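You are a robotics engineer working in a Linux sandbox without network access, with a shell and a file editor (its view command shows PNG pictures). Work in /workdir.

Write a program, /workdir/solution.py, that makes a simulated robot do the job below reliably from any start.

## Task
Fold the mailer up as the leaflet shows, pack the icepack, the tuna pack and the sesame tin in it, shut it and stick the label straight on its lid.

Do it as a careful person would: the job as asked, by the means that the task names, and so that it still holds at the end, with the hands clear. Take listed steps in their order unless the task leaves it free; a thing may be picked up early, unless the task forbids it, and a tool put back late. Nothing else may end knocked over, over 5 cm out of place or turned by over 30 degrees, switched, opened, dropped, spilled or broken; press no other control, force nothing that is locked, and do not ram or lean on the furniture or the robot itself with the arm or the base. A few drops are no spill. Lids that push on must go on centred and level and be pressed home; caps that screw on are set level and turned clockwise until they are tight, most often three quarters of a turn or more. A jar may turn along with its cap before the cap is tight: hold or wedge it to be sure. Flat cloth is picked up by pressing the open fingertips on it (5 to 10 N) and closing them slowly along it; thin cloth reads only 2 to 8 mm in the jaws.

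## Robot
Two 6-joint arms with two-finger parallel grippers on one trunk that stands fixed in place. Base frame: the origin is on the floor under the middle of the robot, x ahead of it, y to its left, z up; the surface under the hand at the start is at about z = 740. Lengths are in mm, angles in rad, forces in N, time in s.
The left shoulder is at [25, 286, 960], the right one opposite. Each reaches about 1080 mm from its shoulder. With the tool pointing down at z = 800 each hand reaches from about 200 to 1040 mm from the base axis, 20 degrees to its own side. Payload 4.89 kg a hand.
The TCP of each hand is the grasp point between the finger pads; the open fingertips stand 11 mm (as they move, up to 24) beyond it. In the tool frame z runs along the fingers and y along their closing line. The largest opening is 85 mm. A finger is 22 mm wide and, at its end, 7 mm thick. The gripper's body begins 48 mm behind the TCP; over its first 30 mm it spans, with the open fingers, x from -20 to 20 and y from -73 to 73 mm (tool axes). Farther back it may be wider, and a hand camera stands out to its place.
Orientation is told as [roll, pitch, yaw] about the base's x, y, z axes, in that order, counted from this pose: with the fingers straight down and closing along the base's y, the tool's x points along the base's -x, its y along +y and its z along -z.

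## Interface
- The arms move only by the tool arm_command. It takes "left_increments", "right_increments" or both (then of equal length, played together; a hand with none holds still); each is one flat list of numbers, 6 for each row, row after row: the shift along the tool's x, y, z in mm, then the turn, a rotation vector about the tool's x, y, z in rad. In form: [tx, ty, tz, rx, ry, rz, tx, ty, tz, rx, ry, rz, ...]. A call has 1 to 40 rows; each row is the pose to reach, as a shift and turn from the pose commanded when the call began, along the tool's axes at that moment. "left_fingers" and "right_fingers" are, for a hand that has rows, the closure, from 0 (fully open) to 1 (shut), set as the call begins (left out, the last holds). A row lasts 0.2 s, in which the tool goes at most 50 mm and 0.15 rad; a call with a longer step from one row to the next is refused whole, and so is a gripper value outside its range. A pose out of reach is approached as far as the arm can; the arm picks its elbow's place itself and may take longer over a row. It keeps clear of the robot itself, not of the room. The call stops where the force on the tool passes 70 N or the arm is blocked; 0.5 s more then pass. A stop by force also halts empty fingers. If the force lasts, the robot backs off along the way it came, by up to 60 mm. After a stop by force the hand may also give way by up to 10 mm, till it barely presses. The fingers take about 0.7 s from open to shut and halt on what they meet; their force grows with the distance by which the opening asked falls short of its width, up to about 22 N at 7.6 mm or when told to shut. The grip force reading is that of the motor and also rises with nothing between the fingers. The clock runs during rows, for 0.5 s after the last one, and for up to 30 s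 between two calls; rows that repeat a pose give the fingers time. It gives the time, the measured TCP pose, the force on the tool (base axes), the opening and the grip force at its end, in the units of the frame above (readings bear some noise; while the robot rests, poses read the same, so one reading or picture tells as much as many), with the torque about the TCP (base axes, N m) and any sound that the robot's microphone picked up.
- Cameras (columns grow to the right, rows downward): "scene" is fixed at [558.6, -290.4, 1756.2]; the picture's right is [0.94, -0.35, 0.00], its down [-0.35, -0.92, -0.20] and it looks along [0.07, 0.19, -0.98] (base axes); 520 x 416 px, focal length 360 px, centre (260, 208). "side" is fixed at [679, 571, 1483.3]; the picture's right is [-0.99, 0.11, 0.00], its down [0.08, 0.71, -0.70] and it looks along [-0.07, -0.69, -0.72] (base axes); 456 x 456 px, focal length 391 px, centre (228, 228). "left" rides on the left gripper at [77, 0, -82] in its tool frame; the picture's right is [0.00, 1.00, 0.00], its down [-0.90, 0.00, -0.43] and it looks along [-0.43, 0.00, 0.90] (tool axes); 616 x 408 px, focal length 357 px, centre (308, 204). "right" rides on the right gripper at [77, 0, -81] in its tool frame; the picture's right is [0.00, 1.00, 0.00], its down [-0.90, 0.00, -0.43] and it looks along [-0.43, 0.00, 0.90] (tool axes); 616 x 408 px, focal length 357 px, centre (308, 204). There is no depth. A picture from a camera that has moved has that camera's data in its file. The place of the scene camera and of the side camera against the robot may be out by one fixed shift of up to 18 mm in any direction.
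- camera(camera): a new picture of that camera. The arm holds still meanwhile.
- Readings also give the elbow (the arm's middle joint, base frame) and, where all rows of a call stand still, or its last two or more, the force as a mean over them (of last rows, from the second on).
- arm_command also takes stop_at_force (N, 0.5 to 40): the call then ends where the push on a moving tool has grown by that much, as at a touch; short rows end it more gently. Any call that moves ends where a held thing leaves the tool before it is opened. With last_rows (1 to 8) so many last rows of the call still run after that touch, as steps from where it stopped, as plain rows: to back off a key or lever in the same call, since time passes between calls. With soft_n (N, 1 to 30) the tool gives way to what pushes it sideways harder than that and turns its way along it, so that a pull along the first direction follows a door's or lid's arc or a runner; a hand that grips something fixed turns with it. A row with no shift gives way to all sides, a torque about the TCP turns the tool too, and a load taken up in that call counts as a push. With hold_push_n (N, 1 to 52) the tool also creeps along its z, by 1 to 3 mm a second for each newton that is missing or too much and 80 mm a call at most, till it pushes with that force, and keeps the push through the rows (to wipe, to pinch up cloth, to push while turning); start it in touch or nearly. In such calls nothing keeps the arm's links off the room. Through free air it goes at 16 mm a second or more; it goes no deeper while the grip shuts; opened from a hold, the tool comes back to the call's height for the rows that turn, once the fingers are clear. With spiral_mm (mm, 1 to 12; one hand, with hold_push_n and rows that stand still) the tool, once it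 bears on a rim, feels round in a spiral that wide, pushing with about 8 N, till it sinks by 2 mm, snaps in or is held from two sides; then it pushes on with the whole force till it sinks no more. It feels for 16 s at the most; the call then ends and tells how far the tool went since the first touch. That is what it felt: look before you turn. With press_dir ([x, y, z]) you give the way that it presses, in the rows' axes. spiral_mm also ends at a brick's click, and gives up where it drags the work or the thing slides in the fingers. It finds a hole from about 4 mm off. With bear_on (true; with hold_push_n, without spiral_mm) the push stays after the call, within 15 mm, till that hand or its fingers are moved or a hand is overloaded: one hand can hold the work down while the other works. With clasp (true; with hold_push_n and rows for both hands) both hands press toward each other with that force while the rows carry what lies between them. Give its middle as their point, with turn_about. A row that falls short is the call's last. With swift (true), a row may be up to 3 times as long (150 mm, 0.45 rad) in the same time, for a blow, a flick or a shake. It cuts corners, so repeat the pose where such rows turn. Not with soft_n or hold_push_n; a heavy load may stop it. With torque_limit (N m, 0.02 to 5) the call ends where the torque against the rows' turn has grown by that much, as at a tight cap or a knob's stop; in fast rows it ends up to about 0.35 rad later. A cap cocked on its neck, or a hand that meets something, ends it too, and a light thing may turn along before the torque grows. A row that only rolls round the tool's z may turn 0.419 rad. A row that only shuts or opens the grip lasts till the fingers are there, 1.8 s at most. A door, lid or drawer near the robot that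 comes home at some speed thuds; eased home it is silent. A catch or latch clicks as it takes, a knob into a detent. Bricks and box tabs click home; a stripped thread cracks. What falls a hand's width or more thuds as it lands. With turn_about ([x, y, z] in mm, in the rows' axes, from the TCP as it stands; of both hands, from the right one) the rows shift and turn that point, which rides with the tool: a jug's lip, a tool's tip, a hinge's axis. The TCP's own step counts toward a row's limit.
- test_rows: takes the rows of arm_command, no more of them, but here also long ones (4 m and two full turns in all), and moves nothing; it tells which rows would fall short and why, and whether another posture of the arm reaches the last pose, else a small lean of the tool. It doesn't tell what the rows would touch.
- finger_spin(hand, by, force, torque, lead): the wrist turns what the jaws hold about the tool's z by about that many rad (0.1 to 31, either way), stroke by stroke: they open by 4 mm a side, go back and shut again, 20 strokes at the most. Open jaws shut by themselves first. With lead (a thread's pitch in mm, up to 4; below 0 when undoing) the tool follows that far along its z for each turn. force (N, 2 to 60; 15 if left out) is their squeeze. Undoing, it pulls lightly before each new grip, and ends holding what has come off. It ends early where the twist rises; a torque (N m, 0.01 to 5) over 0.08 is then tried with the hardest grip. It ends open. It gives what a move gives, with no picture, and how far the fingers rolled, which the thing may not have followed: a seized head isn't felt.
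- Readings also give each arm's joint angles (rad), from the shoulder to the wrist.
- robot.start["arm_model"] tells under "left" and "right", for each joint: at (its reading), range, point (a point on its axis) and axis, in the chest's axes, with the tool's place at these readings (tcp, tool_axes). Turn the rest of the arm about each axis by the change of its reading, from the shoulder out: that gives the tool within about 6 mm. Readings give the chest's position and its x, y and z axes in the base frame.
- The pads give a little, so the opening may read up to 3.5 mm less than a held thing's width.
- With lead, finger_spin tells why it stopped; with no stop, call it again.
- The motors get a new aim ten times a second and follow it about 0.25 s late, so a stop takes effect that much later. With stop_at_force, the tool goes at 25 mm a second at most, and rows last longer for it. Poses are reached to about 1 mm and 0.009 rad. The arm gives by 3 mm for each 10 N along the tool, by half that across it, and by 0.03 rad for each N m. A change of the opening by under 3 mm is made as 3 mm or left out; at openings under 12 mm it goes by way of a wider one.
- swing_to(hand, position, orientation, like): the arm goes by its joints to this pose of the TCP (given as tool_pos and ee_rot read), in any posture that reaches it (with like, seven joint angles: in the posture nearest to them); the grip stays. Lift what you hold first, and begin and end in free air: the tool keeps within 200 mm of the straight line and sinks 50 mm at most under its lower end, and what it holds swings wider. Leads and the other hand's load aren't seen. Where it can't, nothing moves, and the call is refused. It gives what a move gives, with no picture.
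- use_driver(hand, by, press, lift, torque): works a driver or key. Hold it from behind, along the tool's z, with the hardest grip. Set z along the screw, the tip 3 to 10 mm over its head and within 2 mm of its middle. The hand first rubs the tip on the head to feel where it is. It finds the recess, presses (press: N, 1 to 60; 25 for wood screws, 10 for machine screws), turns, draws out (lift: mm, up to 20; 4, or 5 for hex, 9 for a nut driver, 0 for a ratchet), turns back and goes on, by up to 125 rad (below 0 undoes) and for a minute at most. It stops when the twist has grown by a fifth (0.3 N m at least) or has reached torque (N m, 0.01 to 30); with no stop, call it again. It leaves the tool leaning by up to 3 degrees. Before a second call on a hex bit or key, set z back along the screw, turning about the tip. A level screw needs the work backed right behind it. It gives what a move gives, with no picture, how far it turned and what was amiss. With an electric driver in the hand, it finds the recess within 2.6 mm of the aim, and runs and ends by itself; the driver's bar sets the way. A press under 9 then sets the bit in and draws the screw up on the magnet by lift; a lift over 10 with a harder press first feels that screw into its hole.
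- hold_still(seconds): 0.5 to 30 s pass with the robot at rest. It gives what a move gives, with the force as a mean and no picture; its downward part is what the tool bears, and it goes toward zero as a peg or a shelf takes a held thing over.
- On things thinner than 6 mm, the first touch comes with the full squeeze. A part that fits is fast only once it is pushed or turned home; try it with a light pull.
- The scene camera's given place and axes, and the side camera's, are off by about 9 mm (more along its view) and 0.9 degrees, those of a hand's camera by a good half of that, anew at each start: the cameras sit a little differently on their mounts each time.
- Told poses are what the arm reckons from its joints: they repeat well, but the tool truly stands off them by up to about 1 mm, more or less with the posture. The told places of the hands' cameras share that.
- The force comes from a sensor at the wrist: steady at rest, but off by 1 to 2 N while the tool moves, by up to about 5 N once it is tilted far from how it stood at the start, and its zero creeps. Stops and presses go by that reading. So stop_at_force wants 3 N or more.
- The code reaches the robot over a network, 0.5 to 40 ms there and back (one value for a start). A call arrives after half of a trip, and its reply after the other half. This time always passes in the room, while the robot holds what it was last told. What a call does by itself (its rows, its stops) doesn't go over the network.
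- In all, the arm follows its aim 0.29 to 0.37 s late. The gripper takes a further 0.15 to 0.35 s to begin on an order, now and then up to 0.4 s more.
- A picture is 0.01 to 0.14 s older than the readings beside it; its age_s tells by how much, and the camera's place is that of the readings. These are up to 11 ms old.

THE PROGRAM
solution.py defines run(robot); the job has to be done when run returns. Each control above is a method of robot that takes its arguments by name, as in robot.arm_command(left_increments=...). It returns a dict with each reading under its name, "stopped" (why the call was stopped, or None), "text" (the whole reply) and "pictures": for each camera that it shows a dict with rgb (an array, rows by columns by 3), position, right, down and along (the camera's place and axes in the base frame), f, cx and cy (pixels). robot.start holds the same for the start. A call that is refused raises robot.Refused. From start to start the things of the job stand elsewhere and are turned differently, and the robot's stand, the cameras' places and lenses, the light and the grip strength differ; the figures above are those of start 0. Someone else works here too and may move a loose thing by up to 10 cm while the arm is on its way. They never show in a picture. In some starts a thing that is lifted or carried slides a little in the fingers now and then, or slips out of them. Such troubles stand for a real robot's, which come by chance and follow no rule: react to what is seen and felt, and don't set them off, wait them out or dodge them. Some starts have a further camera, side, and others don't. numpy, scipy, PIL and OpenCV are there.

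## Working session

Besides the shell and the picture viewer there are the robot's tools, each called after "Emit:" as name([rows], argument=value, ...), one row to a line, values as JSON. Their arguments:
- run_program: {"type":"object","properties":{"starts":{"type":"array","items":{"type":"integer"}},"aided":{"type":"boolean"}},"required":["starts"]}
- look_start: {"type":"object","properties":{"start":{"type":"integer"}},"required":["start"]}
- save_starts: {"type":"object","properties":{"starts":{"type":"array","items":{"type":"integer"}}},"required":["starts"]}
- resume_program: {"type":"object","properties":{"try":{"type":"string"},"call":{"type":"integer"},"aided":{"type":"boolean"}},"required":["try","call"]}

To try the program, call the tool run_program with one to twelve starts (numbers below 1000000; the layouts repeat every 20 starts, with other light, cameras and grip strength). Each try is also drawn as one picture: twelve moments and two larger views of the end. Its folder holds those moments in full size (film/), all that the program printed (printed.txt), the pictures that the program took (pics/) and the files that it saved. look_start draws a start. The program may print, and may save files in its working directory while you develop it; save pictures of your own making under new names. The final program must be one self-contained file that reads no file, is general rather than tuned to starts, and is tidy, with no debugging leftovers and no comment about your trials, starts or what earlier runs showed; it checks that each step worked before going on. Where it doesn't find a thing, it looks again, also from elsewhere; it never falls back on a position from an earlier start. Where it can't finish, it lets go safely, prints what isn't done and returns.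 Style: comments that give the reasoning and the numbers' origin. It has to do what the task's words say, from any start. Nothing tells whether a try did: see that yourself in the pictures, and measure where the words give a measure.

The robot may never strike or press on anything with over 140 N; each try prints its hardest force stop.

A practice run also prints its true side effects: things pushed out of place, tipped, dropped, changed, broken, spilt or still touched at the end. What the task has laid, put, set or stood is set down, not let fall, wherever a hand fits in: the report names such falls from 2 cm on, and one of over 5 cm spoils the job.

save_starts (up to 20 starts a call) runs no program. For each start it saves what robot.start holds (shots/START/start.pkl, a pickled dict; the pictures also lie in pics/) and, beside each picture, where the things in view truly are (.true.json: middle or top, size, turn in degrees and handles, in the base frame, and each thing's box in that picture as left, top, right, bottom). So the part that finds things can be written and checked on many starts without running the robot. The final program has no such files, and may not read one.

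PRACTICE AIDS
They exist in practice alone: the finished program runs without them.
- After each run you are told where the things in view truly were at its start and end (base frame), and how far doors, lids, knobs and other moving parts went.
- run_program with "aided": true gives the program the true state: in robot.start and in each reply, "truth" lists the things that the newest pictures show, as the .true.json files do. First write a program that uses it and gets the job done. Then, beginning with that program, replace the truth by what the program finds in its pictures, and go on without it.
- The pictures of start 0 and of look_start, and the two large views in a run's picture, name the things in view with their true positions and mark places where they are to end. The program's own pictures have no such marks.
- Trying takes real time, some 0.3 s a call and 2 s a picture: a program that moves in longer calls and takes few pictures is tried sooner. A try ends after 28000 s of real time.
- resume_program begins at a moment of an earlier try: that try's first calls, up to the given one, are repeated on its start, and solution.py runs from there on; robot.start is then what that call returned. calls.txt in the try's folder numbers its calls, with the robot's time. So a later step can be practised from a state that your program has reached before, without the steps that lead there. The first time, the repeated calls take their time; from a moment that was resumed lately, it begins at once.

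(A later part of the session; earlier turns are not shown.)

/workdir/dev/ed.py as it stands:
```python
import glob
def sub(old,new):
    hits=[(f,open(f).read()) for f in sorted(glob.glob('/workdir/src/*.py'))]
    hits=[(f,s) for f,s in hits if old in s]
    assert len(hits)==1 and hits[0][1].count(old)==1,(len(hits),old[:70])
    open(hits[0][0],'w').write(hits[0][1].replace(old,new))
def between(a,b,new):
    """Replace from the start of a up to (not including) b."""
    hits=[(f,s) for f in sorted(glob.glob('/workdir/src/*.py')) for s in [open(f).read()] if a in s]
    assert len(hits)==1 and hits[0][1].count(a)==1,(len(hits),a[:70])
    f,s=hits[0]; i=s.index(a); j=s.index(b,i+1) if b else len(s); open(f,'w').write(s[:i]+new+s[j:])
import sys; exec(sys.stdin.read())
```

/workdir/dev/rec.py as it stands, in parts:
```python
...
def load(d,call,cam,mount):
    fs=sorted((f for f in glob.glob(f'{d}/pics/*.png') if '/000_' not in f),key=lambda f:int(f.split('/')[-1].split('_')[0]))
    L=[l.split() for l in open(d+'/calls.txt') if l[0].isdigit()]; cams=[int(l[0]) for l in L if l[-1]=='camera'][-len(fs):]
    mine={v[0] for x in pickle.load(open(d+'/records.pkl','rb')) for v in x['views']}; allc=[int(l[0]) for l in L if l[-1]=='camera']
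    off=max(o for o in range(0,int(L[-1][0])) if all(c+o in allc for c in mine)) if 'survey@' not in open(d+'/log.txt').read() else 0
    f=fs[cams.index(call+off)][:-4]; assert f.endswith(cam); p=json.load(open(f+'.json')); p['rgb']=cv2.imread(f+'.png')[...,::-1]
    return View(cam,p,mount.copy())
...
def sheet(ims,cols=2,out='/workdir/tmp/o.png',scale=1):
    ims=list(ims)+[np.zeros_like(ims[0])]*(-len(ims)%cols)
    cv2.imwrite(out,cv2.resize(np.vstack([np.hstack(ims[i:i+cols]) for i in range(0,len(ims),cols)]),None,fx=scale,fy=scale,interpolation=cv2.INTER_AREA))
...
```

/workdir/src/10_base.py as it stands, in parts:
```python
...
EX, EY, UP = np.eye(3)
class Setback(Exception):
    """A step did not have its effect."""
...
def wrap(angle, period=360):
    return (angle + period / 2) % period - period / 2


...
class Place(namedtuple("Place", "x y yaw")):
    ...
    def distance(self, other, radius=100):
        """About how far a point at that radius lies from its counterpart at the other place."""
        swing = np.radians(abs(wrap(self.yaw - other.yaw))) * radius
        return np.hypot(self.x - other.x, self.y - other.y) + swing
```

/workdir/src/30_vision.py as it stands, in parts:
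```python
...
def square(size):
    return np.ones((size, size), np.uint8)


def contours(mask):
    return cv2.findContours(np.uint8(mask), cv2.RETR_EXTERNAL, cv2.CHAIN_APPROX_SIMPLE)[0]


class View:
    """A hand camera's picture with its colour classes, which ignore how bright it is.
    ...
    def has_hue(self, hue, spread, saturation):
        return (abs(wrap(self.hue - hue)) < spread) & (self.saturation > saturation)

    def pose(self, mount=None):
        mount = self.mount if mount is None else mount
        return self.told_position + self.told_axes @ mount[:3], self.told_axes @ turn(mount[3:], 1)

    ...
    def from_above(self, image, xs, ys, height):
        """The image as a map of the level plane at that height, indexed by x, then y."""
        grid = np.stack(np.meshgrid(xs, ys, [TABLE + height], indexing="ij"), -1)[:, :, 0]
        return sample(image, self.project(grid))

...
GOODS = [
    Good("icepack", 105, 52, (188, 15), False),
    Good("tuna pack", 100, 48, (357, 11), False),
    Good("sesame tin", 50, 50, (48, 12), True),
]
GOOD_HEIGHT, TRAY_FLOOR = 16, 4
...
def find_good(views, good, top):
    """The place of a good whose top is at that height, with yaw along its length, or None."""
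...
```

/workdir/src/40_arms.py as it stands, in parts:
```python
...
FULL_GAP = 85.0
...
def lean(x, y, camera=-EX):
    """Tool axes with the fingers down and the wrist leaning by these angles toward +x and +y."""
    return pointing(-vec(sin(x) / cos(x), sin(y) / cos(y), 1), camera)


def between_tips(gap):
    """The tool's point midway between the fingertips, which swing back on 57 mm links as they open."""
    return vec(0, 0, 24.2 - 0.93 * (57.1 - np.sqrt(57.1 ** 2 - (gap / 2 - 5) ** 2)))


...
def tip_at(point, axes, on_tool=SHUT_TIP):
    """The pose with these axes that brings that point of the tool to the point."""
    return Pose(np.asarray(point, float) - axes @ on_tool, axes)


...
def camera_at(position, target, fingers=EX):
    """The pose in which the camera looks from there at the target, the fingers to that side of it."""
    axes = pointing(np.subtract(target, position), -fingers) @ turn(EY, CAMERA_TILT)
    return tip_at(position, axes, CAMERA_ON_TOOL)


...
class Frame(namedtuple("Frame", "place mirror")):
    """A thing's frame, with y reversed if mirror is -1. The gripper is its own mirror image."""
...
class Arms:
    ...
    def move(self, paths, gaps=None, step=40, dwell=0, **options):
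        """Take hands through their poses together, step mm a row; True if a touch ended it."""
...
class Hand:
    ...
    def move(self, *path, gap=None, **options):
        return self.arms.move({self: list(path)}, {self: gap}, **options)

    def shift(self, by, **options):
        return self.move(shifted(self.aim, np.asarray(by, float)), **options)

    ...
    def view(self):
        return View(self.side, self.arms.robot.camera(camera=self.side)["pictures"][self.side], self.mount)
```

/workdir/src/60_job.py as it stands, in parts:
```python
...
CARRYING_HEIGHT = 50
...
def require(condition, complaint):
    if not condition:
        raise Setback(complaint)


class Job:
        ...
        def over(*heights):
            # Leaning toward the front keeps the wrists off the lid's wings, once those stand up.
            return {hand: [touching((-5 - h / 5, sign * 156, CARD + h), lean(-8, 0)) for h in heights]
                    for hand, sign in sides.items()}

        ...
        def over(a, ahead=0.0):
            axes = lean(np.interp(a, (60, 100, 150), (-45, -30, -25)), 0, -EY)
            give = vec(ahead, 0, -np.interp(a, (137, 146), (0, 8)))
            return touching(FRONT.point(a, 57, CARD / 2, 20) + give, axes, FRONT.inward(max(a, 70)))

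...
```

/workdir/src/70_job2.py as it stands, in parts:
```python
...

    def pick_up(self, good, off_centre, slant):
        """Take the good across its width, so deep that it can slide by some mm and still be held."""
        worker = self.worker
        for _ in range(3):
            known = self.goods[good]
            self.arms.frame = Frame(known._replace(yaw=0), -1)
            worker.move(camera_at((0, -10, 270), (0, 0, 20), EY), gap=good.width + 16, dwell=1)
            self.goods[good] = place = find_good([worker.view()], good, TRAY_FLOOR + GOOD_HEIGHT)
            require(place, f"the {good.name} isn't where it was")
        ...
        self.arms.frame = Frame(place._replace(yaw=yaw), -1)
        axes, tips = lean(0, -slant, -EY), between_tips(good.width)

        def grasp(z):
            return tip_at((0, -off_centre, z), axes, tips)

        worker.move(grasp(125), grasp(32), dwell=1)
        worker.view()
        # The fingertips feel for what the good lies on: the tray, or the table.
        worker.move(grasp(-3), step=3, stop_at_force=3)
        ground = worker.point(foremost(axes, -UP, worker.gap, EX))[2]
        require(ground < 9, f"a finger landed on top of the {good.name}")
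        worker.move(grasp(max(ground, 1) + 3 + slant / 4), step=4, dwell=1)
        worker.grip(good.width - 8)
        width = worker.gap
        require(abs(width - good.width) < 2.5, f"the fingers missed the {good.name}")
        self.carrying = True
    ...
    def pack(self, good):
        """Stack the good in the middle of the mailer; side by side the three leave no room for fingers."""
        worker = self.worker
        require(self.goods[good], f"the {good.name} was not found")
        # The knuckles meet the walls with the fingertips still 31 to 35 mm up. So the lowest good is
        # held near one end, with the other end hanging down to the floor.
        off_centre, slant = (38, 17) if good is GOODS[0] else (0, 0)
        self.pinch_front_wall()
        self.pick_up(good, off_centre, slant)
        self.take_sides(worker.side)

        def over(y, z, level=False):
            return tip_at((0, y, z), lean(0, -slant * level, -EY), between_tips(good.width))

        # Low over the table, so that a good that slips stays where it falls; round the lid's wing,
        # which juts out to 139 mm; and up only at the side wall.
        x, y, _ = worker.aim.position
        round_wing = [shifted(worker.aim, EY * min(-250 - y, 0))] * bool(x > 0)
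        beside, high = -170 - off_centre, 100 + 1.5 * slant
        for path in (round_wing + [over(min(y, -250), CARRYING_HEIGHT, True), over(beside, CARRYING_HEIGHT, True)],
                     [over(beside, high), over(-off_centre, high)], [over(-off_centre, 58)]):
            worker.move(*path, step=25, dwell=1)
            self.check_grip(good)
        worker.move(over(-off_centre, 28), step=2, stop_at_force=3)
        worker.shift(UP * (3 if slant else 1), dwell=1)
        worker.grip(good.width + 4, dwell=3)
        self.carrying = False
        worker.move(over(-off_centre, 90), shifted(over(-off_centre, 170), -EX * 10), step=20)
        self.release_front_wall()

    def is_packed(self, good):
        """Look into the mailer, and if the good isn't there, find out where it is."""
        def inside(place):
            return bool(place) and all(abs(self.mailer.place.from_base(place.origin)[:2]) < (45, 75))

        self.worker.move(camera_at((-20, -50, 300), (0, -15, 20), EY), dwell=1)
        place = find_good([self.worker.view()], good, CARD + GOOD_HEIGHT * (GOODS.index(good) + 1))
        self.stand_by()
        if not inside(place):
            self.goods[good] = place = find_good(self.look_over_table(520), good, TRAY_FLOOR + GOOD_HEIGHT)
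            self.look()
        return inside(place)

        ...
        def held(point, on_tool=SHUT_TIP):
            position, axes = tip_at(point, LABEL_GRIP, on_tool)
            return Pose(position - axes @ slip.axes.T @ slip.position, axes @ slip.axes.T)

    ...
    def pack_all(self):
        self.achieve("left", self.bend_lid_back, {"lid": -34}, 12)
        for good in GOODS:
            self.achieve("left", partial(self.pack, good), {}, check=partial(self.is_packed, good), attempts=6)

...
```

View /workdir/tmp/o.png

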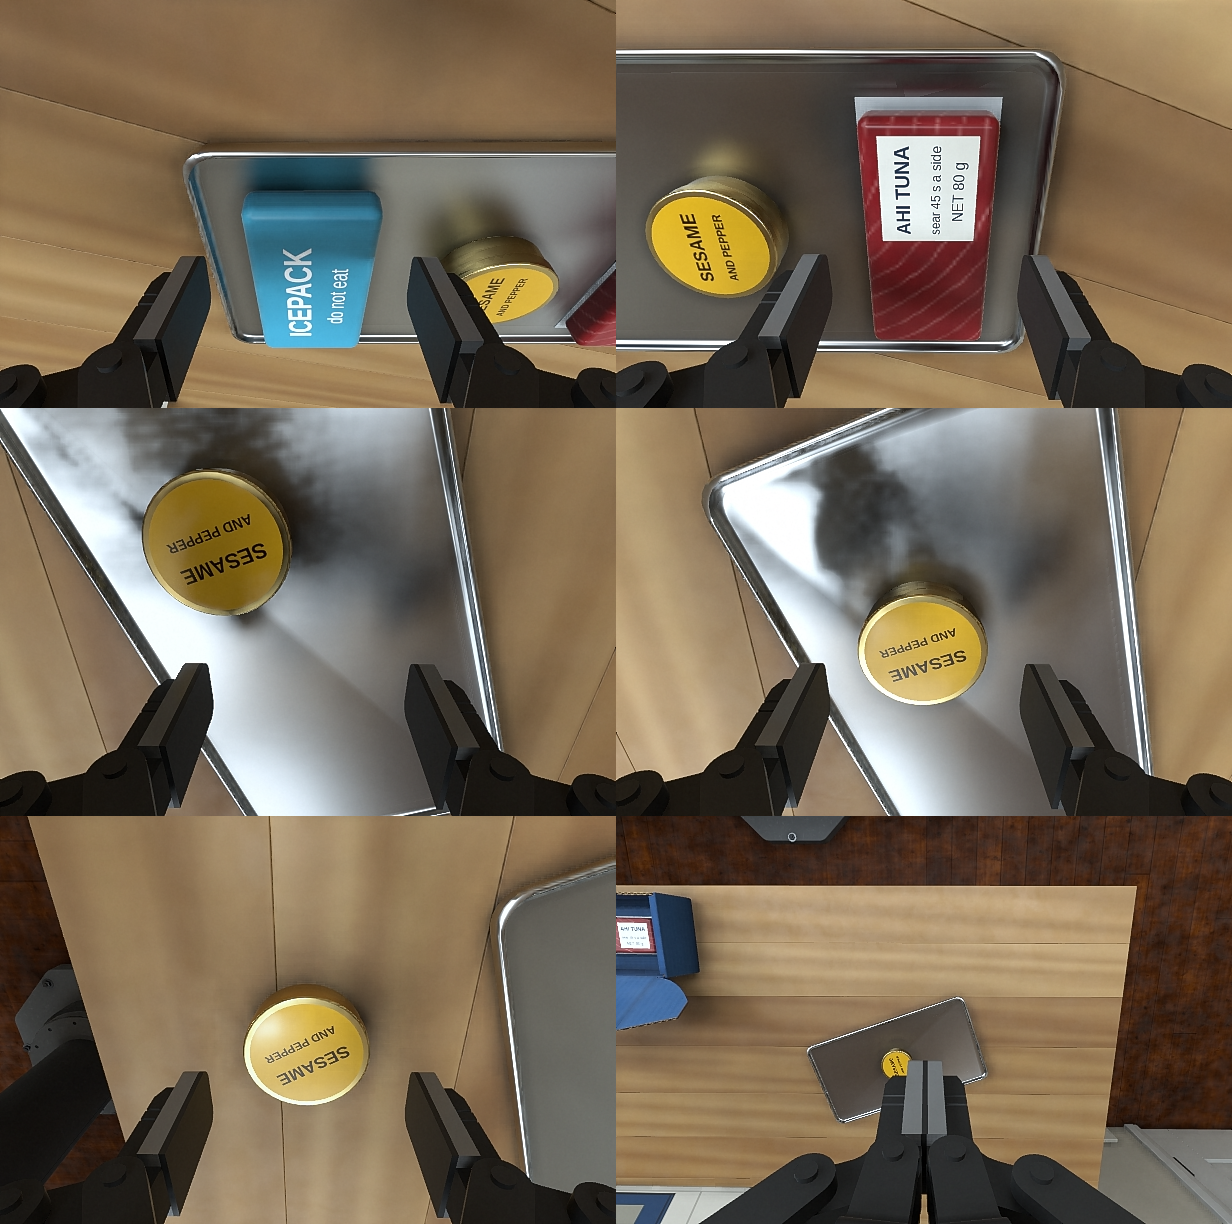

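```bash
cd /workdir && python3 dev/rec.py <<'EOF'
d='/workdir/runs/056_start25/pics/'
M=np.array([1.554, 2.458, -1.502, -0.356, -0.499, 0.059])
def V(n):
    p=json.load(open(d+f'{n}_left.json')); p['rgb']=cv2.imread(d+f'{n}_left.png')[...,::-1]; return View('left',p,M)
for n,g,t in ((275,0,(742,299,19)),(308,1,(687,455,19)),(349,2,(685,418)),(384,2,(685,418)),(424,2,(542,420))):
    print(n,np.array(find_good([V(n)],GOODS[g],20)),t)
ims=[]
for n in (330,):
    v=V(n); good=GOODS[1]
    ims.append(np.uint8(v.rgb[...,::-1]))
    for s in (0.6,0.45,0.3):
        c=v.has_hue(*good.hue,s)&(abs(v.hue-v.wood_hue)>5); ims.append(np.dstack([np.uint8(c)*255]*3))
        x,y,z=v.pose()[0]; xs, ys = x + np.arange(-500, 600), y + np.arange(-600, 600)
        mask=np.uint8(v.from_above(c,xs,ys,35)>0.5)
        for contour in contours(cv2.morphologyEx(mask, cv2.MORPH_CLOSE, square(7))):
            r=cv2.minAreaRect(contour)
            if max(r[1])>20: print(s,np.array(r[1]),cv2.contourArea(contour)/(r[1][0]*r[1][1]+1))
sheet(ims,2)
EOF
```

```text
275 None (742, 299, 19)
308 [685.6 455.4  19.4] (687, 455, 19)
349 [686.3 417.7  32.7] (685, 418)
384 [684.8 419.6 -56.3] (685, 418)
424 [542.5 421.4  -7.1] (542, 420)
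0.6 [77.6 45.7] 0.21281260542764888
0.45 [80.5 46.7] 0.8481549549427716
0.3 [80.3 47.2] 0.8579745932328333
```

View /workdir/tmp/o.png

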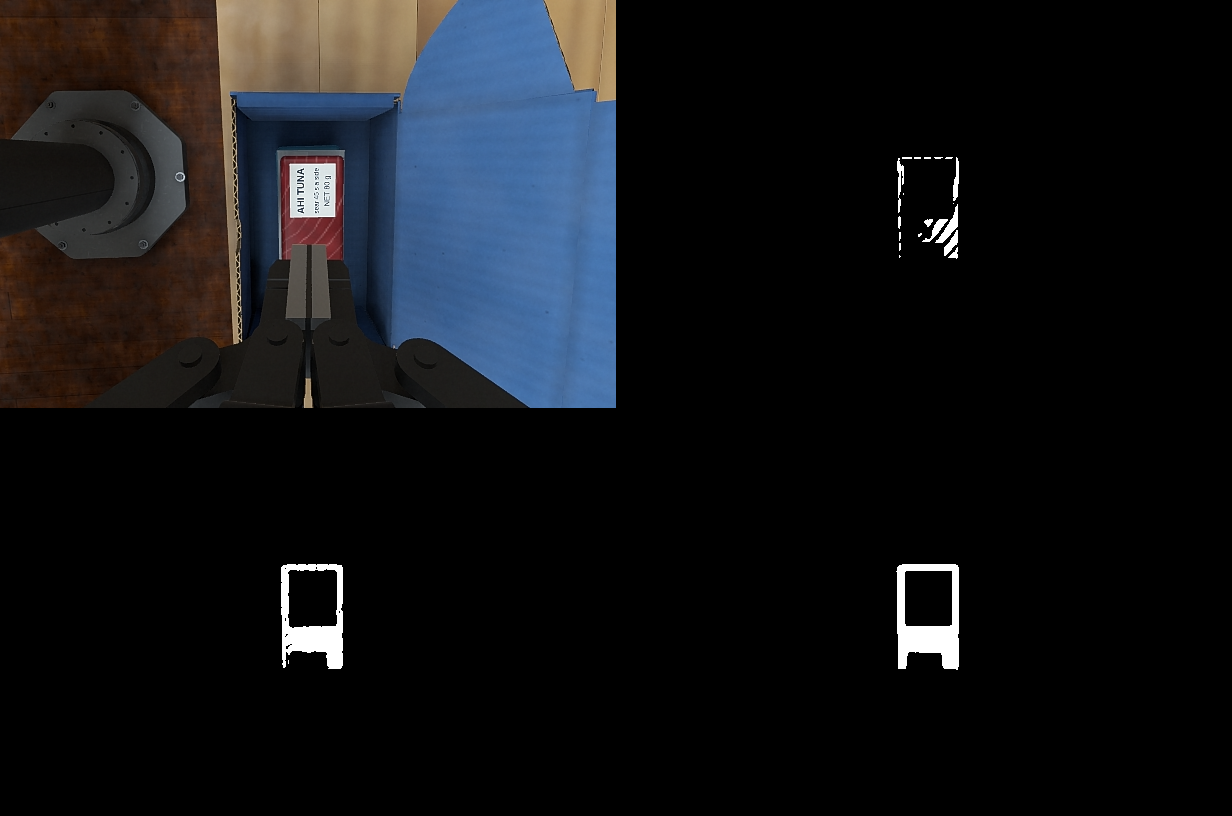

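```bash
cd /workdir && python3 dev/ed.py <<'EOF'
between('    def pick_up(self, good, off_centre, slant):','        # The fingertips feel for what','''    def hover_over(self, good):
        """Aim the frame at the good, and stop with the open fingers just over it."""
        worker, top = self.worker, TRAY_FLOOR + GOOD_HEIGHT
        for _ in range(3):
            self.arms.frame = Frame(self.goods[good]._replace(yaw=0), -1)
            worker.move(camera_at((0, -10, 270), (0, 0, top), EY), gap=good.width + 16, dwell=1)
            place = find_good([worker.view()], good, top)
            require(place, f"the {good.name} isn't where it was")
            # Of the two ways round, the one that keeps the wrist's last joint well within its range.
            yaw = 0 if good.round else wrap(place.yaw + 45, 180) + 45
            self.arms.frame = Frame(place._replace(yaw=yaw), -1)
            worker.move(*(tip_at((0, 0, z), lean(0, 0, -EY)) for z in (120, 32)), dwell=1)
            # It may have been moved meanwhile.
            self.goods[good] = find_good([worker.view()], good, top) or place
            if self.goods[good].distance(place, 0) < 6:
                return
            worker.shift(UP * 90)
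        raise Setback(f"the {good.name} doesn't stay where it is seen")

    def pick_up(self, good, off_centre, slant):
        """Take the good across its width, so deep that it can slide by some mm and still be held."""
        worker, axes = self.worker, lean(0, -slant, -EY)

        def grasp(z):
            return tip_at((0, -off_centre, z), axes, between_tips(good.width))

        self.hover_over(good)
        worker.move(grasp(32), dwell=1)
''')
sub('over(min(y, -250), CARRYING_HEIGHT, True)','over(-250, CARRYING_HEIGHT, True)')
sub('self.worker.move(camera_at((-20, -50, 300), (0, -15, 20), EY), dwell=1)','self.worker.move(camera_at((-20, -50, 300), (0, -15, 20), EY), gap=FULL_GAP, dwell=1)')
sub('check=partial(self.is_packed, good), attempts=6)','check=partial(self.is_packed, good), attempts=10)')
EOF
dev/build dev
```

```text
loads
```

Emit:
run_program(starts=[40,26,27,28,30,31], aided=true)

```text
start 40: the program ran to its end; ended at 873 s after 447 calls; force stops 0; side effects: none; picture: runs/057_start40/film.png
truly, at the start (base frame, mm): mailer middle [672.0, -151.0, 741.0], turned -91.0 degrees; icepack middle [584.0, 214.0, 752.0], turned 107.0 degrees; mailer inside top [676.0, -151.0, 743.0], turned -91.0 degrees; tuna pack middle [743.0, 262.0, 752.0], turned 107.0 degrees; sesame tin middle [664.0, 238.0, 752.0], turned 107.0 degrees; label middle [756.0, -445.0, 815.0], turned -79.0 degrees; mailer right back ear middle [755.0, -261.0, 741.0], turned to 0.0 degrees (shut 90.0, open 0.0); mailer right wall top middle [669.0, -313.0, 741.0], turned to -0.0 degrees (shut 90.0, open 0.0); mailer right outer wall middle [669.0, -275.0, 741.0], turned to -0.0 degrees (shut 90.0, open 0.0); mailer right inner wall middle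 [668.0, -350.0, 741.0], turned to -0.0 degrees (shut 90.0, open 0.0); label feeder middle [815.0, -434.0, 777.0], turned -79.0 degrees; mailer right lid wing middle [841.0, -258.0, 741.0], turned to 0.0 degrees (shut 90.0, open 0.0); mailer right front ear middle [585.0, -257.0, 741.0], turned to -0.0 degrees (shut 90.0, open 0.0); mailer back wall middle [759.0, -153.0, 741.0], turned to -0.0 degrees (shut 90.0, open 0.0); mailer lid middle [844.0, -155.0, 741.0], turned to -0.0 degrees (shut 90.0, open 0.0); mailer front wall middle [586.0, -149.0, 741.0], turned to 0.0 degrees (shut 90.0, open 0.0)
truly, at the end (base frame, mm): mailer middle [565.0, -81.0, 741.0], turned -92.0 degrees; icepack middle [567.0, -76.0, 751.0], turned 89.0 degrees; mailer inside top [569.0, -81.0, 743.0], turned -92.0 degrees; tuna pack middle [569.0, -80.0, 767.0], turned 90.0 degrees; sesame tin middle [567.0, -79.0, 783.0], turned 105.0 degrees; label middle [565.0, -104.0, 811.0], turned -92.0 degrees; mailer left wall top middle [567.0, 4.0, 812.0], turned to 87.4 degrees (shut 90.0, open 0.0); mailer right wall top middle [562.0, -166.0, 812.0], turned to 89.1 degrees (shut 90.0, open 0.0); mailer right lid wing middle [565.0, -156.0, 784.0], turned to 93.1 degrees (shut 90.0, open 0.0); mailer right front ear middle [533.0, -165.0, 775.0], turned to 89.5 degrees (shut 90.0, open 0.0); mailer left lid wing middle [569.0, -6.0, 784.0], turned to 93.7 degrees (shut 90.0, open 0.0); mailer left front ear middle [538.0, 5.0, 775.0], turned to 89.5 degrees (shut 90.0, open 0.0); mailer left outer wall middle [568.0, 8.0, 777.0], turned to 89.6 degrees (shut 90.0, open 0.0); mailer right outer wall middle [562.0, -169.0, 777.0], turned to 89.6 degrees (shut 90.0, open 0.0); mailer left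 inner wall middle [567.0, 1.0, 778.0], turned to 92.0 degrees (shut 90.0, open 0.0); mailer right inner wall middle [562.0, -162.0, 777.0], turned to 90.3 degrees (shut 90.0, open 0.0)
truly, parts that move: mailer right back ear turns from 90 (shut) to 0 (open) degrees: 0 at the start, -42.7 to 159.1 on the way, 89.5 at the end; mailer right wall top turns from 90 (shut) to 0 (open) degrees: -0 at the start, -0 to 94.4 on the way, 89.1 at the end; mailer right outer wall turns from 90 (shut) to 0 (open) degrees: -0 at the start, -0.1 to 90.3 on the way, 89.6 at the end; mailer right inner wall turns from 90 (shut) to 0 (open) degrees: -0 at the start, -0 to 109.3 on the way, 90.3 at the end; mailer right lid wing turns from 90 (shut) to 0 (open) degrees: 0 at the start, 0 to 168.3 on the way, 93.1 at the end; mailer right front ear turns from 90 (shut) to 0 (open) degrees: -0 at the start, -24.5 to 159.2 on the way, 89.5 at the end; mailer back wall turns from 90 (shut) to 0 (open) degrees: -0 at the start, -0 to 152.7 on the way, 91.1 at the end; mailer lid turns from 90 (shut) to 0 (open) degrees: -0 at the start, -69.3 to 91.5 on the way, 91.5 at the end
The mailer is folded, packed, shut and labelled.

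start 26: the program ran to its end; ended at 931 s after 454 calls; force stops 0; side effects: none; picture: runs/057_start26/film.png
truly, at the start (base frame, mm): mailer middle [729.0, -113.0, 741.0], turned -87.0 degrees; icepack middle [711.0, 417.0, 752.0], turned 30.0 degrees; mailer inside top [733.0, -113.0, 743.0], turned -87.0 degrees; tuna pack middle [793.0, 273.0, 752.0], turned 30.0 degrees; sesame tin middle [752.0, 345.0, 752.0], turned 30.0 degrees; label middle [807.0, -489.0, 815.0], turned -62.0 degrees; mailer right front ear middle [649.0, -225.0, 741.0], turned to -0.0 degrees (shut 90.0, open 0.0); mailer front wall middle [642.0, -117.0, 741.0], turned to 0.0 degrees (shut 90.0, open 0.0); goods tray middle [752.0, 345.0, 744.0], turned 30.0 degrees; mailer right outer wall middle [735.0, -236.0, 741.0], turned to -0.0 degrees (shut 90.0, open 0.0); mailer left front ear middle [638.0, -10.0, 741.0], turned to -0.0 degrees (shut 90.0, open 0.0); mailer right wall top middle [737.0, -274.0, 741.0], turned to -0.0 degrees (shut 90.0, open 0.0); mailer right inner wall middle [739.0, -312.0, 741.0], turned to -0.0 degrees (shut 90.0, open 0.0); mailer left outer wall middle [722.0, 11.0, 741.0], turned to -0.0 degrees (shut 90.0, open 0.0); mailer right back ear middle [819.0, -216.0, 741.0], turned to 0.0 degrees (shut 90.0, open 0.0); mailer back wall middle [815.0, -108.0, 741.0], turned to -0.0 degrees (shut 90.0, open 0.0)
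truly, at the end (base frame, mm): mailer middle [616.0, -31.0, 741.0], turned -91.0 degrees; icepack middle [618.0, -27.0, 751.0], turned -91.0 degrees; mailer inside top [620.0, -31.0, 743.0], turned -91.0 degrees; tuna pack middle [620.0, -32.0, 767.0], turned -93.0 degrees; sesame tin middle [618.0, -29.0, 783.0], turned 28.0 degrees; label middle [616.0, -54.0, 811.0], turned -91.0 degrees; mailer right wall top middle [614.0, -116.0, 812.0], turned to 89.6 degrees (shut 90.0, open 0.0); mailer left wall top middle [618.0, 54.0, 811.0], turned to 93.5 degrees (shut 90.0, open 0.0); mailer right lid wing middle [617.0, -107.0, 784.0], turned to 93.4 degrees (shut 90.0, open 0.0); mailer right front ear middle [585.0, -115.0, 775.0], turned to 89.5 degrees (shut 90.0, open 0.0); mailer left lid wing middle [620.0, 44.0, 784.0], turned to 94.8 degrees (shut 90.0, open 0.0); mailer left front ear middle [589.0, 55.0, 775.0], turned to 89.5 degrees (shut 90.0, open 0.0); mailer right outer wall middle [614.0, -120.0, 777.0], turned to 89.6 degrees (shut 90.0, open 0.0); mailer left outer wall middle [618.0, 57.0, 777.0], turned to 89.6 degrees (shut 90.0, open 0.0); mailer right inner wall middle [614.0, -112.0, 777.0], turned to 89.8 degrees (shut 90.0, open 0.0); mailer left inner wall middle [618.0, 50.0, 777.0], turned to 85.9 degrees (shut 90.0, open 0.0)
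truly, parts that move: mailer right front ear turns from 90 (shut) to 0 (open) degrees: -0 at the start, -27.4 to 159.5 on the way, 89.5 at the end; mailer front wall turns from 90 (shut) to 0 (open) degrees: 0 at the start, 0 to 149 on the way, 89.3 at the end; mailer right outer wall turns from 90 (shut) to 0 (open) degrees: -0 at the start, -0.1 to 90.3 on the way, 89.6 at the end; mailer left front ear turns from 90 (shut) to 0 (open) degrees: -0 at the start, -27.4 to 158.6 on the way, 89.5 at the end; mailer right wall top turns from 90 (shut) to 0 (open) degrees: -0 at the start, -0 to 94.3 on the way, 89.6 at the end; mailer right inner wall turns from 90 (shut) to 0 (open) degrees: -0 at the start, -0 to 109.1 on the way, 89.8 at the end; mailer left outer wall turns from 90 (shut) to 0 (open) degrees: -0 at the start, -0.1 to 90.3 on the way, 89.6 at the end; mailer right back ear turns from 90 (shut) to 0 (open) degrees: 0 at the start, -42 to 159.6 on the way, 89.5 at the end
The mailer is folded, packed, shut and labelled.

start 27: the program ran to its end; ended at 247 s after 121 calls; force stops 0; side effects: none; picture: runs/057_start27/film.png
truly, at the start (base frame, mm): mailer middle [532.0, 47.0, 741.0], turned -96.0 degrees; icepack middle [723.0, 343.0, 752.0], turned -173.0 degrees; mailer inside top [536.0, 46.0, 743.0], turned -96.0 degrees; tuna pack middle [703.0, 507.0, 752.0], turned -173.0 degrees; sesame tin middle [713.0, 425.0, 752.0], turned -173.0 degrees; label middle [661.0, -269.0, 815.0], turned -96.0 degrees; mailer right outer wall middle [519.0, -76.0, 741.0], turned to -0.0 degrees (shut 90.0, open 0.0); mailer right back ear middle [606.0, -69.0, 741.0], turned to 0.0 degrees (shut 90.0, open 0.0); mailer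 right wall top middle [516.0, -114.0, 741.0], turned to -0.0 degrees (shut 90.0, open 0.0); mailer back wall middle [618.0, 38.0, 741.0], turned to -0.0 degrees (shut 90.0, open 0.0); mailer right inner wall middle [512.0, -151.0, 741.0], turned to -0.0 degrees (shut 90.0, open 0.0); mailer right front ear middle [436.0, -52.0, 741.0], turned to -0.0 degrees (shut 90.0, open 0.0); mailer left inner wall middle [551.0, 245.0, 741.0], turned to -0.0 degrees (shut 90.0, open 0.0); mailer right lid wing middle [691.0, -72.0, 741.0], turned to 0.0 degrees (shut 90.0, open 0.0); mailer front wall middle [446.0, 55.0, 741.0], turned to 0.0 degrees (shut 90.0, open 0.0); mailer lid middle [702.0, 30.0, 741.0], turned to -0.0 degrees (shut 90.0, open 0.0)
truly, at the end (base frame, mm): mailer middle [514.0, 109.0, 742.0], turned -87.0 degrees; icepack middle [723.0, 343.0, 752.0], turned -173.0 degrees; mailer inside top [518.0, 109.0, 743.0], turned -87.0 degrees; tuna pack middle [703.0, 507.0, 752.0], turned -173.0 degrees; sesame tin middle [713.0, 425.0, 752.0], turned -173.0 degrees; label middle [661.0, -269.0, 815.0], turned -96.0 degrees; mailer right wall top middle [523.0, -53.0, 742.0], turned to 0.1 degrees (shut 90.0, open 0.0); mailer right front ear middle [435.0, -3.0, 742.0], turned to 0.0 degrees (shut 90.0, open 0.0); mailer left wall top middle [506.0, 271.0, 742.0], turned to 0.0 degrees (shut 90.0, open 0.0); mailer left front ear middle [424.0, 212.0, 742.0], turned to 0.0 degrees (shut 90.0, open 0.0); mailer right inner wall middle [525.0, -90.0, 742.0], turned to 0.0 degrees (shut 90.0, open 0.0); mailer right outer wall middle [521.0, -14.0, 741.0], turned to -0.0 degrees (shut 90.0, open 0.0); mailer left inner wall middle [504.0, 308.0, 742.0],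 turned to 0.0 degrees (shut 90.0, open 0.0); mailer left outer wall middle [508.0, 232.0, 741.0], turned to -0.0 degrees (shut 90.0, open 0.0); mailer right back ear middle [605.0, 6.0, 742.0], turned to 0.0 degrees (shut 90.0, open 0.0); mailer left back ear middle [593.0, 221.0, 742.0], turned to 0.0 degrees (shut 90.0, open 0.0)
truly, parts that move: mailer right outer wall turns from 90 (shut) to 0 (open) degrees: -0 at the start, -0 to -0 on the way, -0 at the end; mailer right back ear turns from 90 (shut) to 0 (open) degrees: 0 at the start, 0 to 0 on the way, 0 at the end; mailer right wall top turns from 90 (shut) to 0 (open) degrees: -0 at the start, -0 to 0.1 on the way, 0.1 at the end; mailer back wall turns from 90 (shut) to 0 (open) degrees: -0 at the start, -0 to -0 on the way, -0 at the end; mailer right inner wall turns from 90 (shut) to 0 (open) degrees: -0 at the start, -0 to -0 on the way, 0 at the end; mailer right front ear turns from 90 (shut) to 0 (open) degrees: -0 at the start, -0 to -0 on the way, 0 at the end; mailer left inner wall turns from 90 (shut) to 0 (open) degrees: -0 at the start, -0 to -0 on the way, 0 at the end; mailer right lid wing turns from 90 (shut) to 0 (open) degrees: 0 at the start, 0 to 0 on the way, 0 at the end
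  !! SETBACK the pictures of the blank don't agree
  !! SETBACK the pictures of the blank don't agree
  !! SETBACK the pictures of the blank don't agree
  !! SETBACK the pictures of the blank don't agree
  !! SETBACK the pictures of the blank don't agree
  !! SETBACK the pictures of the blank don't agree
Stopped: the pictures of the blank don't agree. Not done: finding the things, folding, packing, shutting, labelling.

start 28: the program ran to its end; ended at 887 s after 459 calls; force stops 0; side effects: none; picture: runs/057_start28/film.png
truly, at the start (base frame, mm): mailer middle [544.0, 44.0, 741.0], turned -90.0 degrees; icepack middle [523.0, 494.0, 752.0], turned 45.0 degrees; mailer inside top [548.0, 44.0, 743.0], turned -90.0 degrees; tuna pack middle [641.0, 377.0, 752.0], turned 45.0 degrees; sesame tin middle [582.0, 435.0, 752.0], turned 45.0 degrees; label middle [666.0, -319.0, 815.0], turned -115.0 degrees; mailer right outer wall middle [543.0, -80.0, 741.0], turned to -0.0 degrees (shut 90.0, open 0.0); mailer right wall top middle [543.0, -118.0, 741.0], turned to -0.0 degrees (shut 90.0, open 0.0); mailer right back ear middle [628.0, -65.0, 741.0], turned to 0.0 degrees (shut 90.0, open 0.0); mailer right inner wall middle [542.0, -156.0, 741.0], turned to -0.0 degrees (shut 90.0, open 0.0); mailer right front ear middle [458.0, -64.0, 741.0], turned to -0.0 degrees (shut 90.0, open 0.0); mailer back wall middle [630.0, 43.0, 741.0], turned to -0.0 degrees (shut 90.0, open 0.0); goods tray middle [582.0, 435.0, 744.0], turned 45.0 degrees; mailer front wall middle [457.0, 44.0, 741.0], turned to 0.0 degrees (shut 90.0, open 0.0); mailer right lid wing middle [714.0, -60.0, 741.0], turned to 0.0 degrees (shut 90.0, open 0.0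); mailer lid middle [715.0, 43.0, 741.0], turned to -0.0 degrees (shut 90.0, open 0.0)
truly, at the end (base frame, mm): mailer middle [505.0, -24.0, 741.0], turned -94.0 degrees; icepack middle [506.0, -17.0, 751.0], turned -94.0 degrees; mailer inside top [509.0, -25.0, 743.0], turned -94.0 degrees; tuna pack middle [507.0, -23.0, 767.0], turned 87.0 degrees; sesame tin middle [507.0, -23.0, 783.0], turned 42.0 degrees; label middle [504.0, -47.0, 811.0], turned -94.0 degrees; mailer right wall top middle [499.0, -109.0, 812.0], turned to 89.0 degrees (shut 90.0, open 0.0); mailer left wall top middle [511.0, 61.0, 811.0], turned to 90.6 degrees (shut 90.0, open 0.0); mailer right lid wing middle [502.0, -100.0, 784.0], turned to 92.6 degrees (shut 90.0, open 0.0); mailer right front ear middle [470.0, -107.0, 775.0], turned to 89.5 degrees (shut 90.0, open 0.0); mailer left lid wing middle [513.0, 51.0, 784.0], turned to 92.9 degrees (shut 90.0, open 0.0); mailer left front ear middle [482.0, 63.0, 775.0], turned to 89.5 degrees (shut 90.0, open 0.0); mailer right outer wall middle [499.0, -113.0, 777.0], turned to 89.6 degrees (shut 90.0, open 0.0); mailer left outer wall middle [512.0, 64.0, 777.0], turned to 89.6 degrees (shut 90.0, open 0.0); mailer right inner wall middle [500.0, -105.0, 777.0], turned to 90.4 degrees (shut 90.0, open 0.0); mailer left inner wall middle [511.0, 57.0, 777.0], turned to 88.8 degrees (shut 90.0, open 0.0)
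truly, parts that move: mailer right outer wall turns from 90 (shut) to 0 (open) degrees: -0 at the start, -0.1 to 90.3 on the way, 89.6 at the end; mailer right wall top turns from 90 (shut) to 0 (open) degrees: -0 at the start, -0 to 98 on the way, 89 at the end; mailer right back ear turns from 90 (shut) to 0 (open) degrees: 0 at the start, -45 to 158.9 on the way, 89.5 at the end; mailer right inner wall turns from 90 (shut) to 0 (open) degrees: -0 at the start, -0 to 108.8 on the way, 90.4 at the end; mailer right front ear turns from 90 (shut) to 0 (open) degrees: -0 at the start, -27.8 to 159.4 on the way, 89.5 at the end; mailer back wall turns from 90 (shut) to 0 (open) degrees: -0 at the start, -0 to 153.4 on the way, 91.1 at the end; mailer front wall turns from 90 (shut) to 0 (open) degrees: 0 at the start, 0 to 149.2 on the way, 89.3 at the end; mailer right lid wing turns from 90 (shut) to 0 (open) degrees: 0 at the start, -0.1 to 171.2 on the way, 92.6 at the end
The mailer is folded, packed, shut and labelled.

start 30: the program ran to its end; ended at 889 s after 455 calls; force stops 0; side effects: none; picture: runs/057_start30/film.png
truly, at the start (base frame, mm): mailer middle [483.0, -58.0, 741.0], turned -78.0 degrees; icepack middle [774.0, 331.0, 752.0], turned -103.0 degrees; mailer inside top [487.0, -58.0, 743.0], turned -78.0 degrees; tuna pack middle [612.0, 368.0, 752.0], turned -103.0 degrees; sesame tin middle [693.0, 350.0, 752.0], turned -103.0 degrees; label middle [607.0, -350.0, 815.0], turned -86.0 degrees; mailer right back ear middle [588.0, -147.0, 741.0], turned to 0.0 degrees (shut 90.0, open 0.0); goods tray middle [693.0, 350.0, 744.0], turned -103.0 degrees; mailer back wall middle [568.0, -41.0, 741.0], turned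 to -0.0 degrees (shut 90.0, open 0.0); mailer right outer wall middle [508.0, -179.0, 741.0], turned to -0.0 degrees (shut 90.0, open 0.0); mailer right wall top middle [516.0, -217.0, 741.0], turned to -0.0 degrees (shut 90.0, open 0.0); mailer right lid wing middle [671.0, -125.0, 741.0], turned to 0.0 degrees (shut 90.0, open 0.0); mailer lid middle [651.0, -24.0, 741.0], turned to -0.0 degrees (shut 90.0, open 0.0); mailer right front ear middle [421.0, -181.0, 741.0], turned to -0.0 degrees (shut 90.0, open 0.0); mailer right inner wall middle [523.0, -254.0, 741.0], turned to -0.0 degrees (shut 90.0, open 0.0); mailer front wall middle [399.0, -76.0, 741.0], turned to 0.0 degrees (shut 90.0, open 0.0)
truly, at the end (base frame, mm): mailer middle [505.0, 70.0, 741.0], turned -90.0 degrees; mailer inside top [509.0, 70.0, 743.0], turned -90.0 degrees; tuna pack middle [508.0, 69.0, 767.0], turned -89.0 degrees; sesame tin middle [507.0, 70.0, 783.0], turned -102.0 degrees; label middle [505.0, 47.0, 811.0], turned -90.0 degrees; mailer right wall top middle [504.0, -15.0, 812.0], turned to 89.4 degrees (shut 90.0, open 0.0); mailer left wall top middle [505.0, 155.0, 811.0], turned to 91.1 degrees (shut 90.0, open 0.0); mailer right lid wing middle [507.0, -5.0, 784.0], turned to 94.4 degrees (shut 90.0, open 0.0); mailer right front ear middle [475.0, -15.0, 775.0], turned to 89.5 degrees (shut 90.0, open 0.0); mailer left lid wing middle [507.0, 146.0, 784.0], turned to 93.0 degrees (shut 90.0, open 0.0); mailer left front ear middle [476.0, 155.0, 775.0], turned to 89.5 degrees (shut 90.0, open 0.0); mailer right outer wall middle [504.0, -18.0, 777.0], turned to 89.6 degrees (shut 90.0, open 0.0); mailer left outer wall middle [505.0, 159.0, 777.0], turned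 to 89.6 degrees (shut 90.0, open 0.0); mailer right inner wall middle [504.0, -11.0, 777.0], turned to 90.0 degrees (shut 90.0, open 0.0); mailer left inner wall middle [505.0, 151.0, 777.0], turned to 88.3 degrees (shut 90.0, open 0.0); mailer lid middle [505.0, 70.0, 809.0], turned to 91.5 degrees (shut 90.0, open 0.0)
truly, parts that move: mailer right back ear turns from 90 (shut) to 0 (open) degrees: 0 at the start, -43 to 157.7 on the way, 89.5 at the end; mailer back wall turns from 90 (shut) to 0 (open) degrees: -0 at the start, -0 to 153 on the way, 91.1 at the end; mailer right outer wall turns from 90 (shut) to 0 (open) degrees: -0 at the start, -0.1 to 90.3 on the way, 89.6 at the end; mailer right wall top turns from 90 (shut) to 0 (open) degrees: -0 at the start, -0 to 97.9 on the way, 89.4 at the end; mailer right lid wing turns from 90 (shut) to 0 (open) degrees: 0 at the start, -0.3 to 169.3 on the way, 94.4 at the end; mailer lid turns from 90 (shut) to 0 (open) degrees: -0 at the start, -68.7 to 91.5 on the way, 91.5 at the end; mailer right front ear turns from 90 (shut) to 0 (open) degrees: -0 at the start, -28.3 to 159.6 on the way, 89.5 at the end; mailer right inner wall turns from 90 (shut) to 0 (open) degrees: -0 at the start, -0 to 108.1 on the way, 90 at the end
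The mailer is folded, packed, shut and labelled.

start 31: the program ran to its end; ended at 982 s after 469 calls; force stops 0; side effects: none; picture: runs/057_start31/film.png
truly, at the start (base frame, mm): mailer middle [678.0, -55.0, 741.0], turned -98.0 degrees; icepack middle [794.0, 272.0, 752.0], turned 162.0 degrees; mailer inside top [682.0, -55.0, 743.0], turned -98.0 degrees; tuna pack middle [844.0, 430.0, 752.0], turned 162.0 degrees; sesame tin middle [819.0, 351.0, 752.0], turned 162.0 degrees; label middle [747.0, -400.0, 815.0], turned -73.0 degrees; mailer right front ear middle [578.0, -149.0, 741.0], turned to -0.0 degrees (shut 90.0, open 0.0); mailer front wall middle [593.0, -42.0, 741.0], turned to 0.0 degrees (shut 90.0, open 0.0); mailer right outer wall middle [660.0, -177.0, 741.0], turned to -0.0 degrees (shut 90.0, open 0.0); mailer right wall top middle [654.0, -215.0, 741.0], turned to -0.0 degrees (shut 90.0, open 0.0); mailer right inner wall middle [649.0, -252.0, 741.0], turned to -0.0 degrees (shut 90.0, open 0.0); mailer right back ear middle [746.0, -174.0, 741.0], turned to 0.0 degrees (shut 90.0, open 0.0); mailer left front ear middle [610.0, 64.0, 741.0], turned to -0.0 degrees (shut 90.0, open 0.0); mailer back wall middle [764.0, -68.0, 741.0], turned to -0.0 degrees (shut 90.0, open 0.0); mailer left outer wall middle [696.0, 67.0, 741.0], turned to -0.0 degrees (shut 90.0, open 0.0); mailer right lid wing middle [832.0, -182.0, 741.0], turned to 0.0 degrees (shut 90.0, open 0.0)
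truly, at the end (base frame, mm): mailer middle [578.0, -44.0, 741.0], turned -93.0 degrees; icepack middle [578.0, -39.0, 751.0], turned 87.0 degrees; mailer inside top [582.0, -44.0, 743.0], turned -93.0 degrees; tuna pack middle [579.0, -42.0, 767.0], turned 88.0 degrees; sesame tin middle [578.0, -41.0, 783.0], turned 158.0 degrees; label middle [577.0, -66.0, 811.0], turned -93.0 degrees; mailer right wall top middle [574.0, -129.0, 811.0], turned to 93.2 degrees (shut 90.0, open 0.0); mailer left wall top middle [582.0, 41.0, 811.0], turned to 93.3 degrees (shut 90.0, open 0.0); mailer right lid wing middle [576.0, -120.0, 784.0], turned to 92.0 degrees (shut 90.0, open 0.0); mailer right front ear middle [544.0, -127.0, 775.0], turned to 89.5 degrees (shut 90.0, open 0.0); mailer left lid wing middle [583.0, 32.0, 784.0], turned to 92.2 degrees (shut 90.0, open 0.0); mailer left front ear middle [552.0, 43.0, 775.0], turned to 89.5 degrees (shut 90.0, open 0.0); mailer right outer wall middle [573.0, -132.0, 777.0], turned to 89.6 degrees (shut 90.0, open 0.0); mailer left outer wall middle [582.0, 45.0, 777.0], turned to 89.6 degrees (shut 90.0, open 0.0); mailer right inner wall middle [574.0, -125.0, 777.0], turned to 86.2 degrees (shut 90.0, open 0.0); mailer left inner wall middle [581.0, 38.0, 777.0], turned to 86.1 degrees (shut 90.0, open 0.0)
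truly, parts that move: mailer right front ear turns from 90 (shut) to 0 (open) degrees: -0 at the start, -28.9 to 159.7 on the way, 89.5 at the end; mailer front wall turns from 90 (shut) to 0 (open) degrees: 0 at the start, 0 to 149.8 on the way, 89.3 at the end; mailer right outer wall turns from 90 (shut) to 0 (open) degrees: -0 at the start, -0.1 to 90.3 on the way, 89.6 at the end; mailer right wall top turns from 90 (shut) to 0 (open) degrees: -0 at the start, -0 to 98.3 on the way, 93.2 at the end; mailer right inner wall turns from 90 (shut) to 0 (open) degrees: -0 at the start, -0 to 109.4 on the way, 86.2 at the end; mailer right back ear turns from 90 (shut) to 0 (open) degrees: 0 at the start, -51 to 160.2 on the way, 89.5 at the end; mailer left front ear turns from 90 (shut) to 0 (open) degrees: -0 at the start, -28.9 to 156.8 on the way, 89.5 at the end; mailer back wall turns from 90 (shut) to 0 (open) degrees: -0 at the start, -0 to 155 on the way, 91.1 at the end
The mailer is folded, packed, shut and labelled.
```

```bash
cd /workdir; dev/sum 057 | head -60; grep "calibrate@\|map_table@" runs/057_start27/log.txt | cut -c1-250; grep -h "calibrate@" runs/05[2457]*/log.txt | cut -c1-80; grep "icepack@" runs/057_start30/log.txt | tail -2
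```

```text
#### runs/057_start26
== fold_side_wall right call 163 t 338.8
  look@190 seen=True misfit=0.0022 0.3s [625.   -9.4  -0.6] err[-0.   0.6  0.4] front=78(90) rfe=83(90) rbe=84(89)
#### runs/057_start27
  !! SETBACK the pictures of the blank don't agree
  !! SETBACK the pictures of the blank don't agree
  !! SETBACK the pictures of the blank don't agree
  !! SETBACK the pictures of the blank don't agree
  !! SETBACK the pictures of the blank don't agree
  !! SETBACK the pictures of the blank don't agree
Stopped: the pictures of the blank don't agree. Not done: finding the things, folding, packing, shutting, labelling.
#### runs/057_start28
== fold_side_wall right call 165 t 327.5
  look@192 seen=True misfit=0.0043 0.3s [511.1   6.1   1.3] err[0.1 1.1 0.3] front=77(90) rfe=83(89) rbe=84(89)
#### runs/057_start30
== fold_front_wall right call 66 t 147.4
  look@97 seen=True misfit=0.0008 0.2s [513.8  19.2   4.7] err[-0.2  0.2 -0.3] rfe=-1(-11)
#### runs/057_start31
== fold_side_wall right call 167 t 388.9
  look@197 seen=True misfit=0.0029 0.2s [575.5 -40.4   0.3] err[0.5 0.6 0.3] front=79(90) rfe=82(90) rbe=85(89)
#### runs/057_start40
== fold_ears left call 100 t 210.1
  look@125 seen=True misfit=0.0006 0.2s [ 575.8 -157.1   -0.5] err[ 0.8  0.9 -0.5] rfe=1(-9)
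== fold_side_wall right call 155 t 315.5
  look@182 seen=True misfit=0.0032 0.3s [ 573.5 -120.8   -5. ] err[-0.5  0.2 -0. ] front=77(90) rfe=82(90) rbe=83(89)
  map_table@4 support=384 [528.4  47.3  -5.9] err[-3.6  0.3  0.1]  
  map_table@16 support=366 [510.8 109.2   3. ] err[-3.2  0.2 -0. ]  
  calibrate@22 support=856 [514.  109.4   3.1] err[-0.   0.4  0.1]  {'left': array([ 1.2,  1.4,  4.5, -0.1, -0.1, -0.3]), 'right': array([ 3.2,  2.7, -0.3,  0. , -0.4, -0.7])}
  map_table@37 support=376 [511.1 109.7   3. ] err[-2.9  0.7 -0. ]  
  calibrate@43 support=851 [513.9 109.3   3.1] err[-0.1  0.3  0.1]  {'left': array([ 1.2,  1.5,  4.5, -0.1, -0.2, -0.2]), 'right': array([ 3.5,  2.4, -0.4, -0.1, -0.4, -0.7])}
  map_table@58 support=374 [510.9 109.7   3. ] err[-3.1  0.7 -0. ]  
  calibrate@64 support=848 [513.9 109.5   3. ] err[-0.1  0.5  0. ]  {'left': array([ 1.6,  1.6,  4.4, -0.1, -0.2, -0.2]), 'right': array([ 3.5,  2.2, -0.2, -0.1, -0.4, -0.7])}
  map_table@79 support=374 [511.  109.5   3. ] err[-3.   0.5 -0. ]  
  calibrate@85 support=854 [514.1 109.5   2.9] err[ 0.1  0.5 -0.1]  {'left': array([ 1.4,  1.6,  4.5, -0.1, -0.2, -0.1]), 'right': array([ 3.3,  2.4, -0.3, -0.1, -0.4, -0.6])}
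  map_table@100 support=369 [511.  109.7   3. ] err[-3.   0.7 -0. ]  
  calibrate@106 support=850 [514.  109.2   3. ] err[-0.   0.2  0. ]  {'left': array([ 1.3,  1.7,  4.6, -0.1, -0.2, -0.2]), 'right': array([ 3. ,  2.7, -0.3, -0. , -0.4, -0.6])}
  calibrate@22 support=788 [ 572.9 -142.4   -6.5] err[-0.1  0.6 -0.5]  {'left': 
  calibrate@21 support=874 [495.8 142.4  -1. ] err[-0.2 -0.6 -0. ]  {'left': arr
  calibrate@22 support=891 [511.2 141.5   3.5] err[-0.8  0.5  0.5]  {'left': arr
  calibrate@20 support=785 [ 582.4 -144.    -5.3] err[ 0.4 -0.  -0.3]  {'left': 
  calibrate@32 support=797 [579.   72.9 -11.7] err[-0.  -1.1  0.3]  {'left': arr
  calibrate@32 support=805 [626.1  48.4  -1.1] err[ 0.1  0.4 -0.1]  {'left': arr
  calibrate@32 support=859 [642.2  52.2  -7. ] err[ 0.2 -0.8 -0. ]  {'left': arr
  calibrate@22 support=786 [ 583.1 -143.4   -5. ] err[ 0.1  0.6 -0. ]  {'left': 
  calibrate@22 support=852 [521.2 -52.5   1.4] err[-0.8 -0.5  0.4]  {'left': arr
  calibrate@22 support=853 [529.5  68.   -4. ] err[-0.5 -0.   0. ]  {'left': arr
  calibrate@22 support=804 [535.9  -6.3   4.7] err[-0.1  0.7 -0.3]  {'left': arr
  calibrate@22 support=886 [639. -67.   2.] err[ 0. -0. -0.]  {'left': array([ 3
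  calibrate@22 support=856 [514.  109.4   3.1] err[-0.   0.4  0.1]  {'left': arr
  calibrate@43 support=851 [513.9 109.3   3.1] err[-0.1  0.3  0.1]  {'left': arr
  calibrate@64 support=848 [513.9 109.5   3. ] err[-0.1  0.5  0. ]  {'left': arr
  calibrate@85 support=854 [514.1 109.5   2.9] err[ 0.1  0.5 -0.1]  {'left': arr
  calibrate@106 support=850 [514.  109.2   3. ] err[-0.   0.2  0. ]  {'left': ar
  calibrate@22 support=755 [510.2  41.1  -0.4] err[ 0.2  1.1 -0.4]  {'left': arr
  calibrate@22 support=869 [513.3  19.    4.9] err[-0.7  0.  -0.1]  {'left': arr
  calibrate@34 support=697 [591.2  -7.3   1.5] err[ 0.2  0.7 -0.5]  {'left': arr
  calibrate@22 support=863 [ 591.  -132.2   -5.9] err[-0.   0.8  0.1]  {'left': 
  icepack@234 [774.  331.2  76.9] ([774.0, 331.0, 752.0], 77.0, 0)
  icepack@256 [503.1   6.8 -90. ] ([503.0, 5.0, 751.0], -90.0, 0)
```

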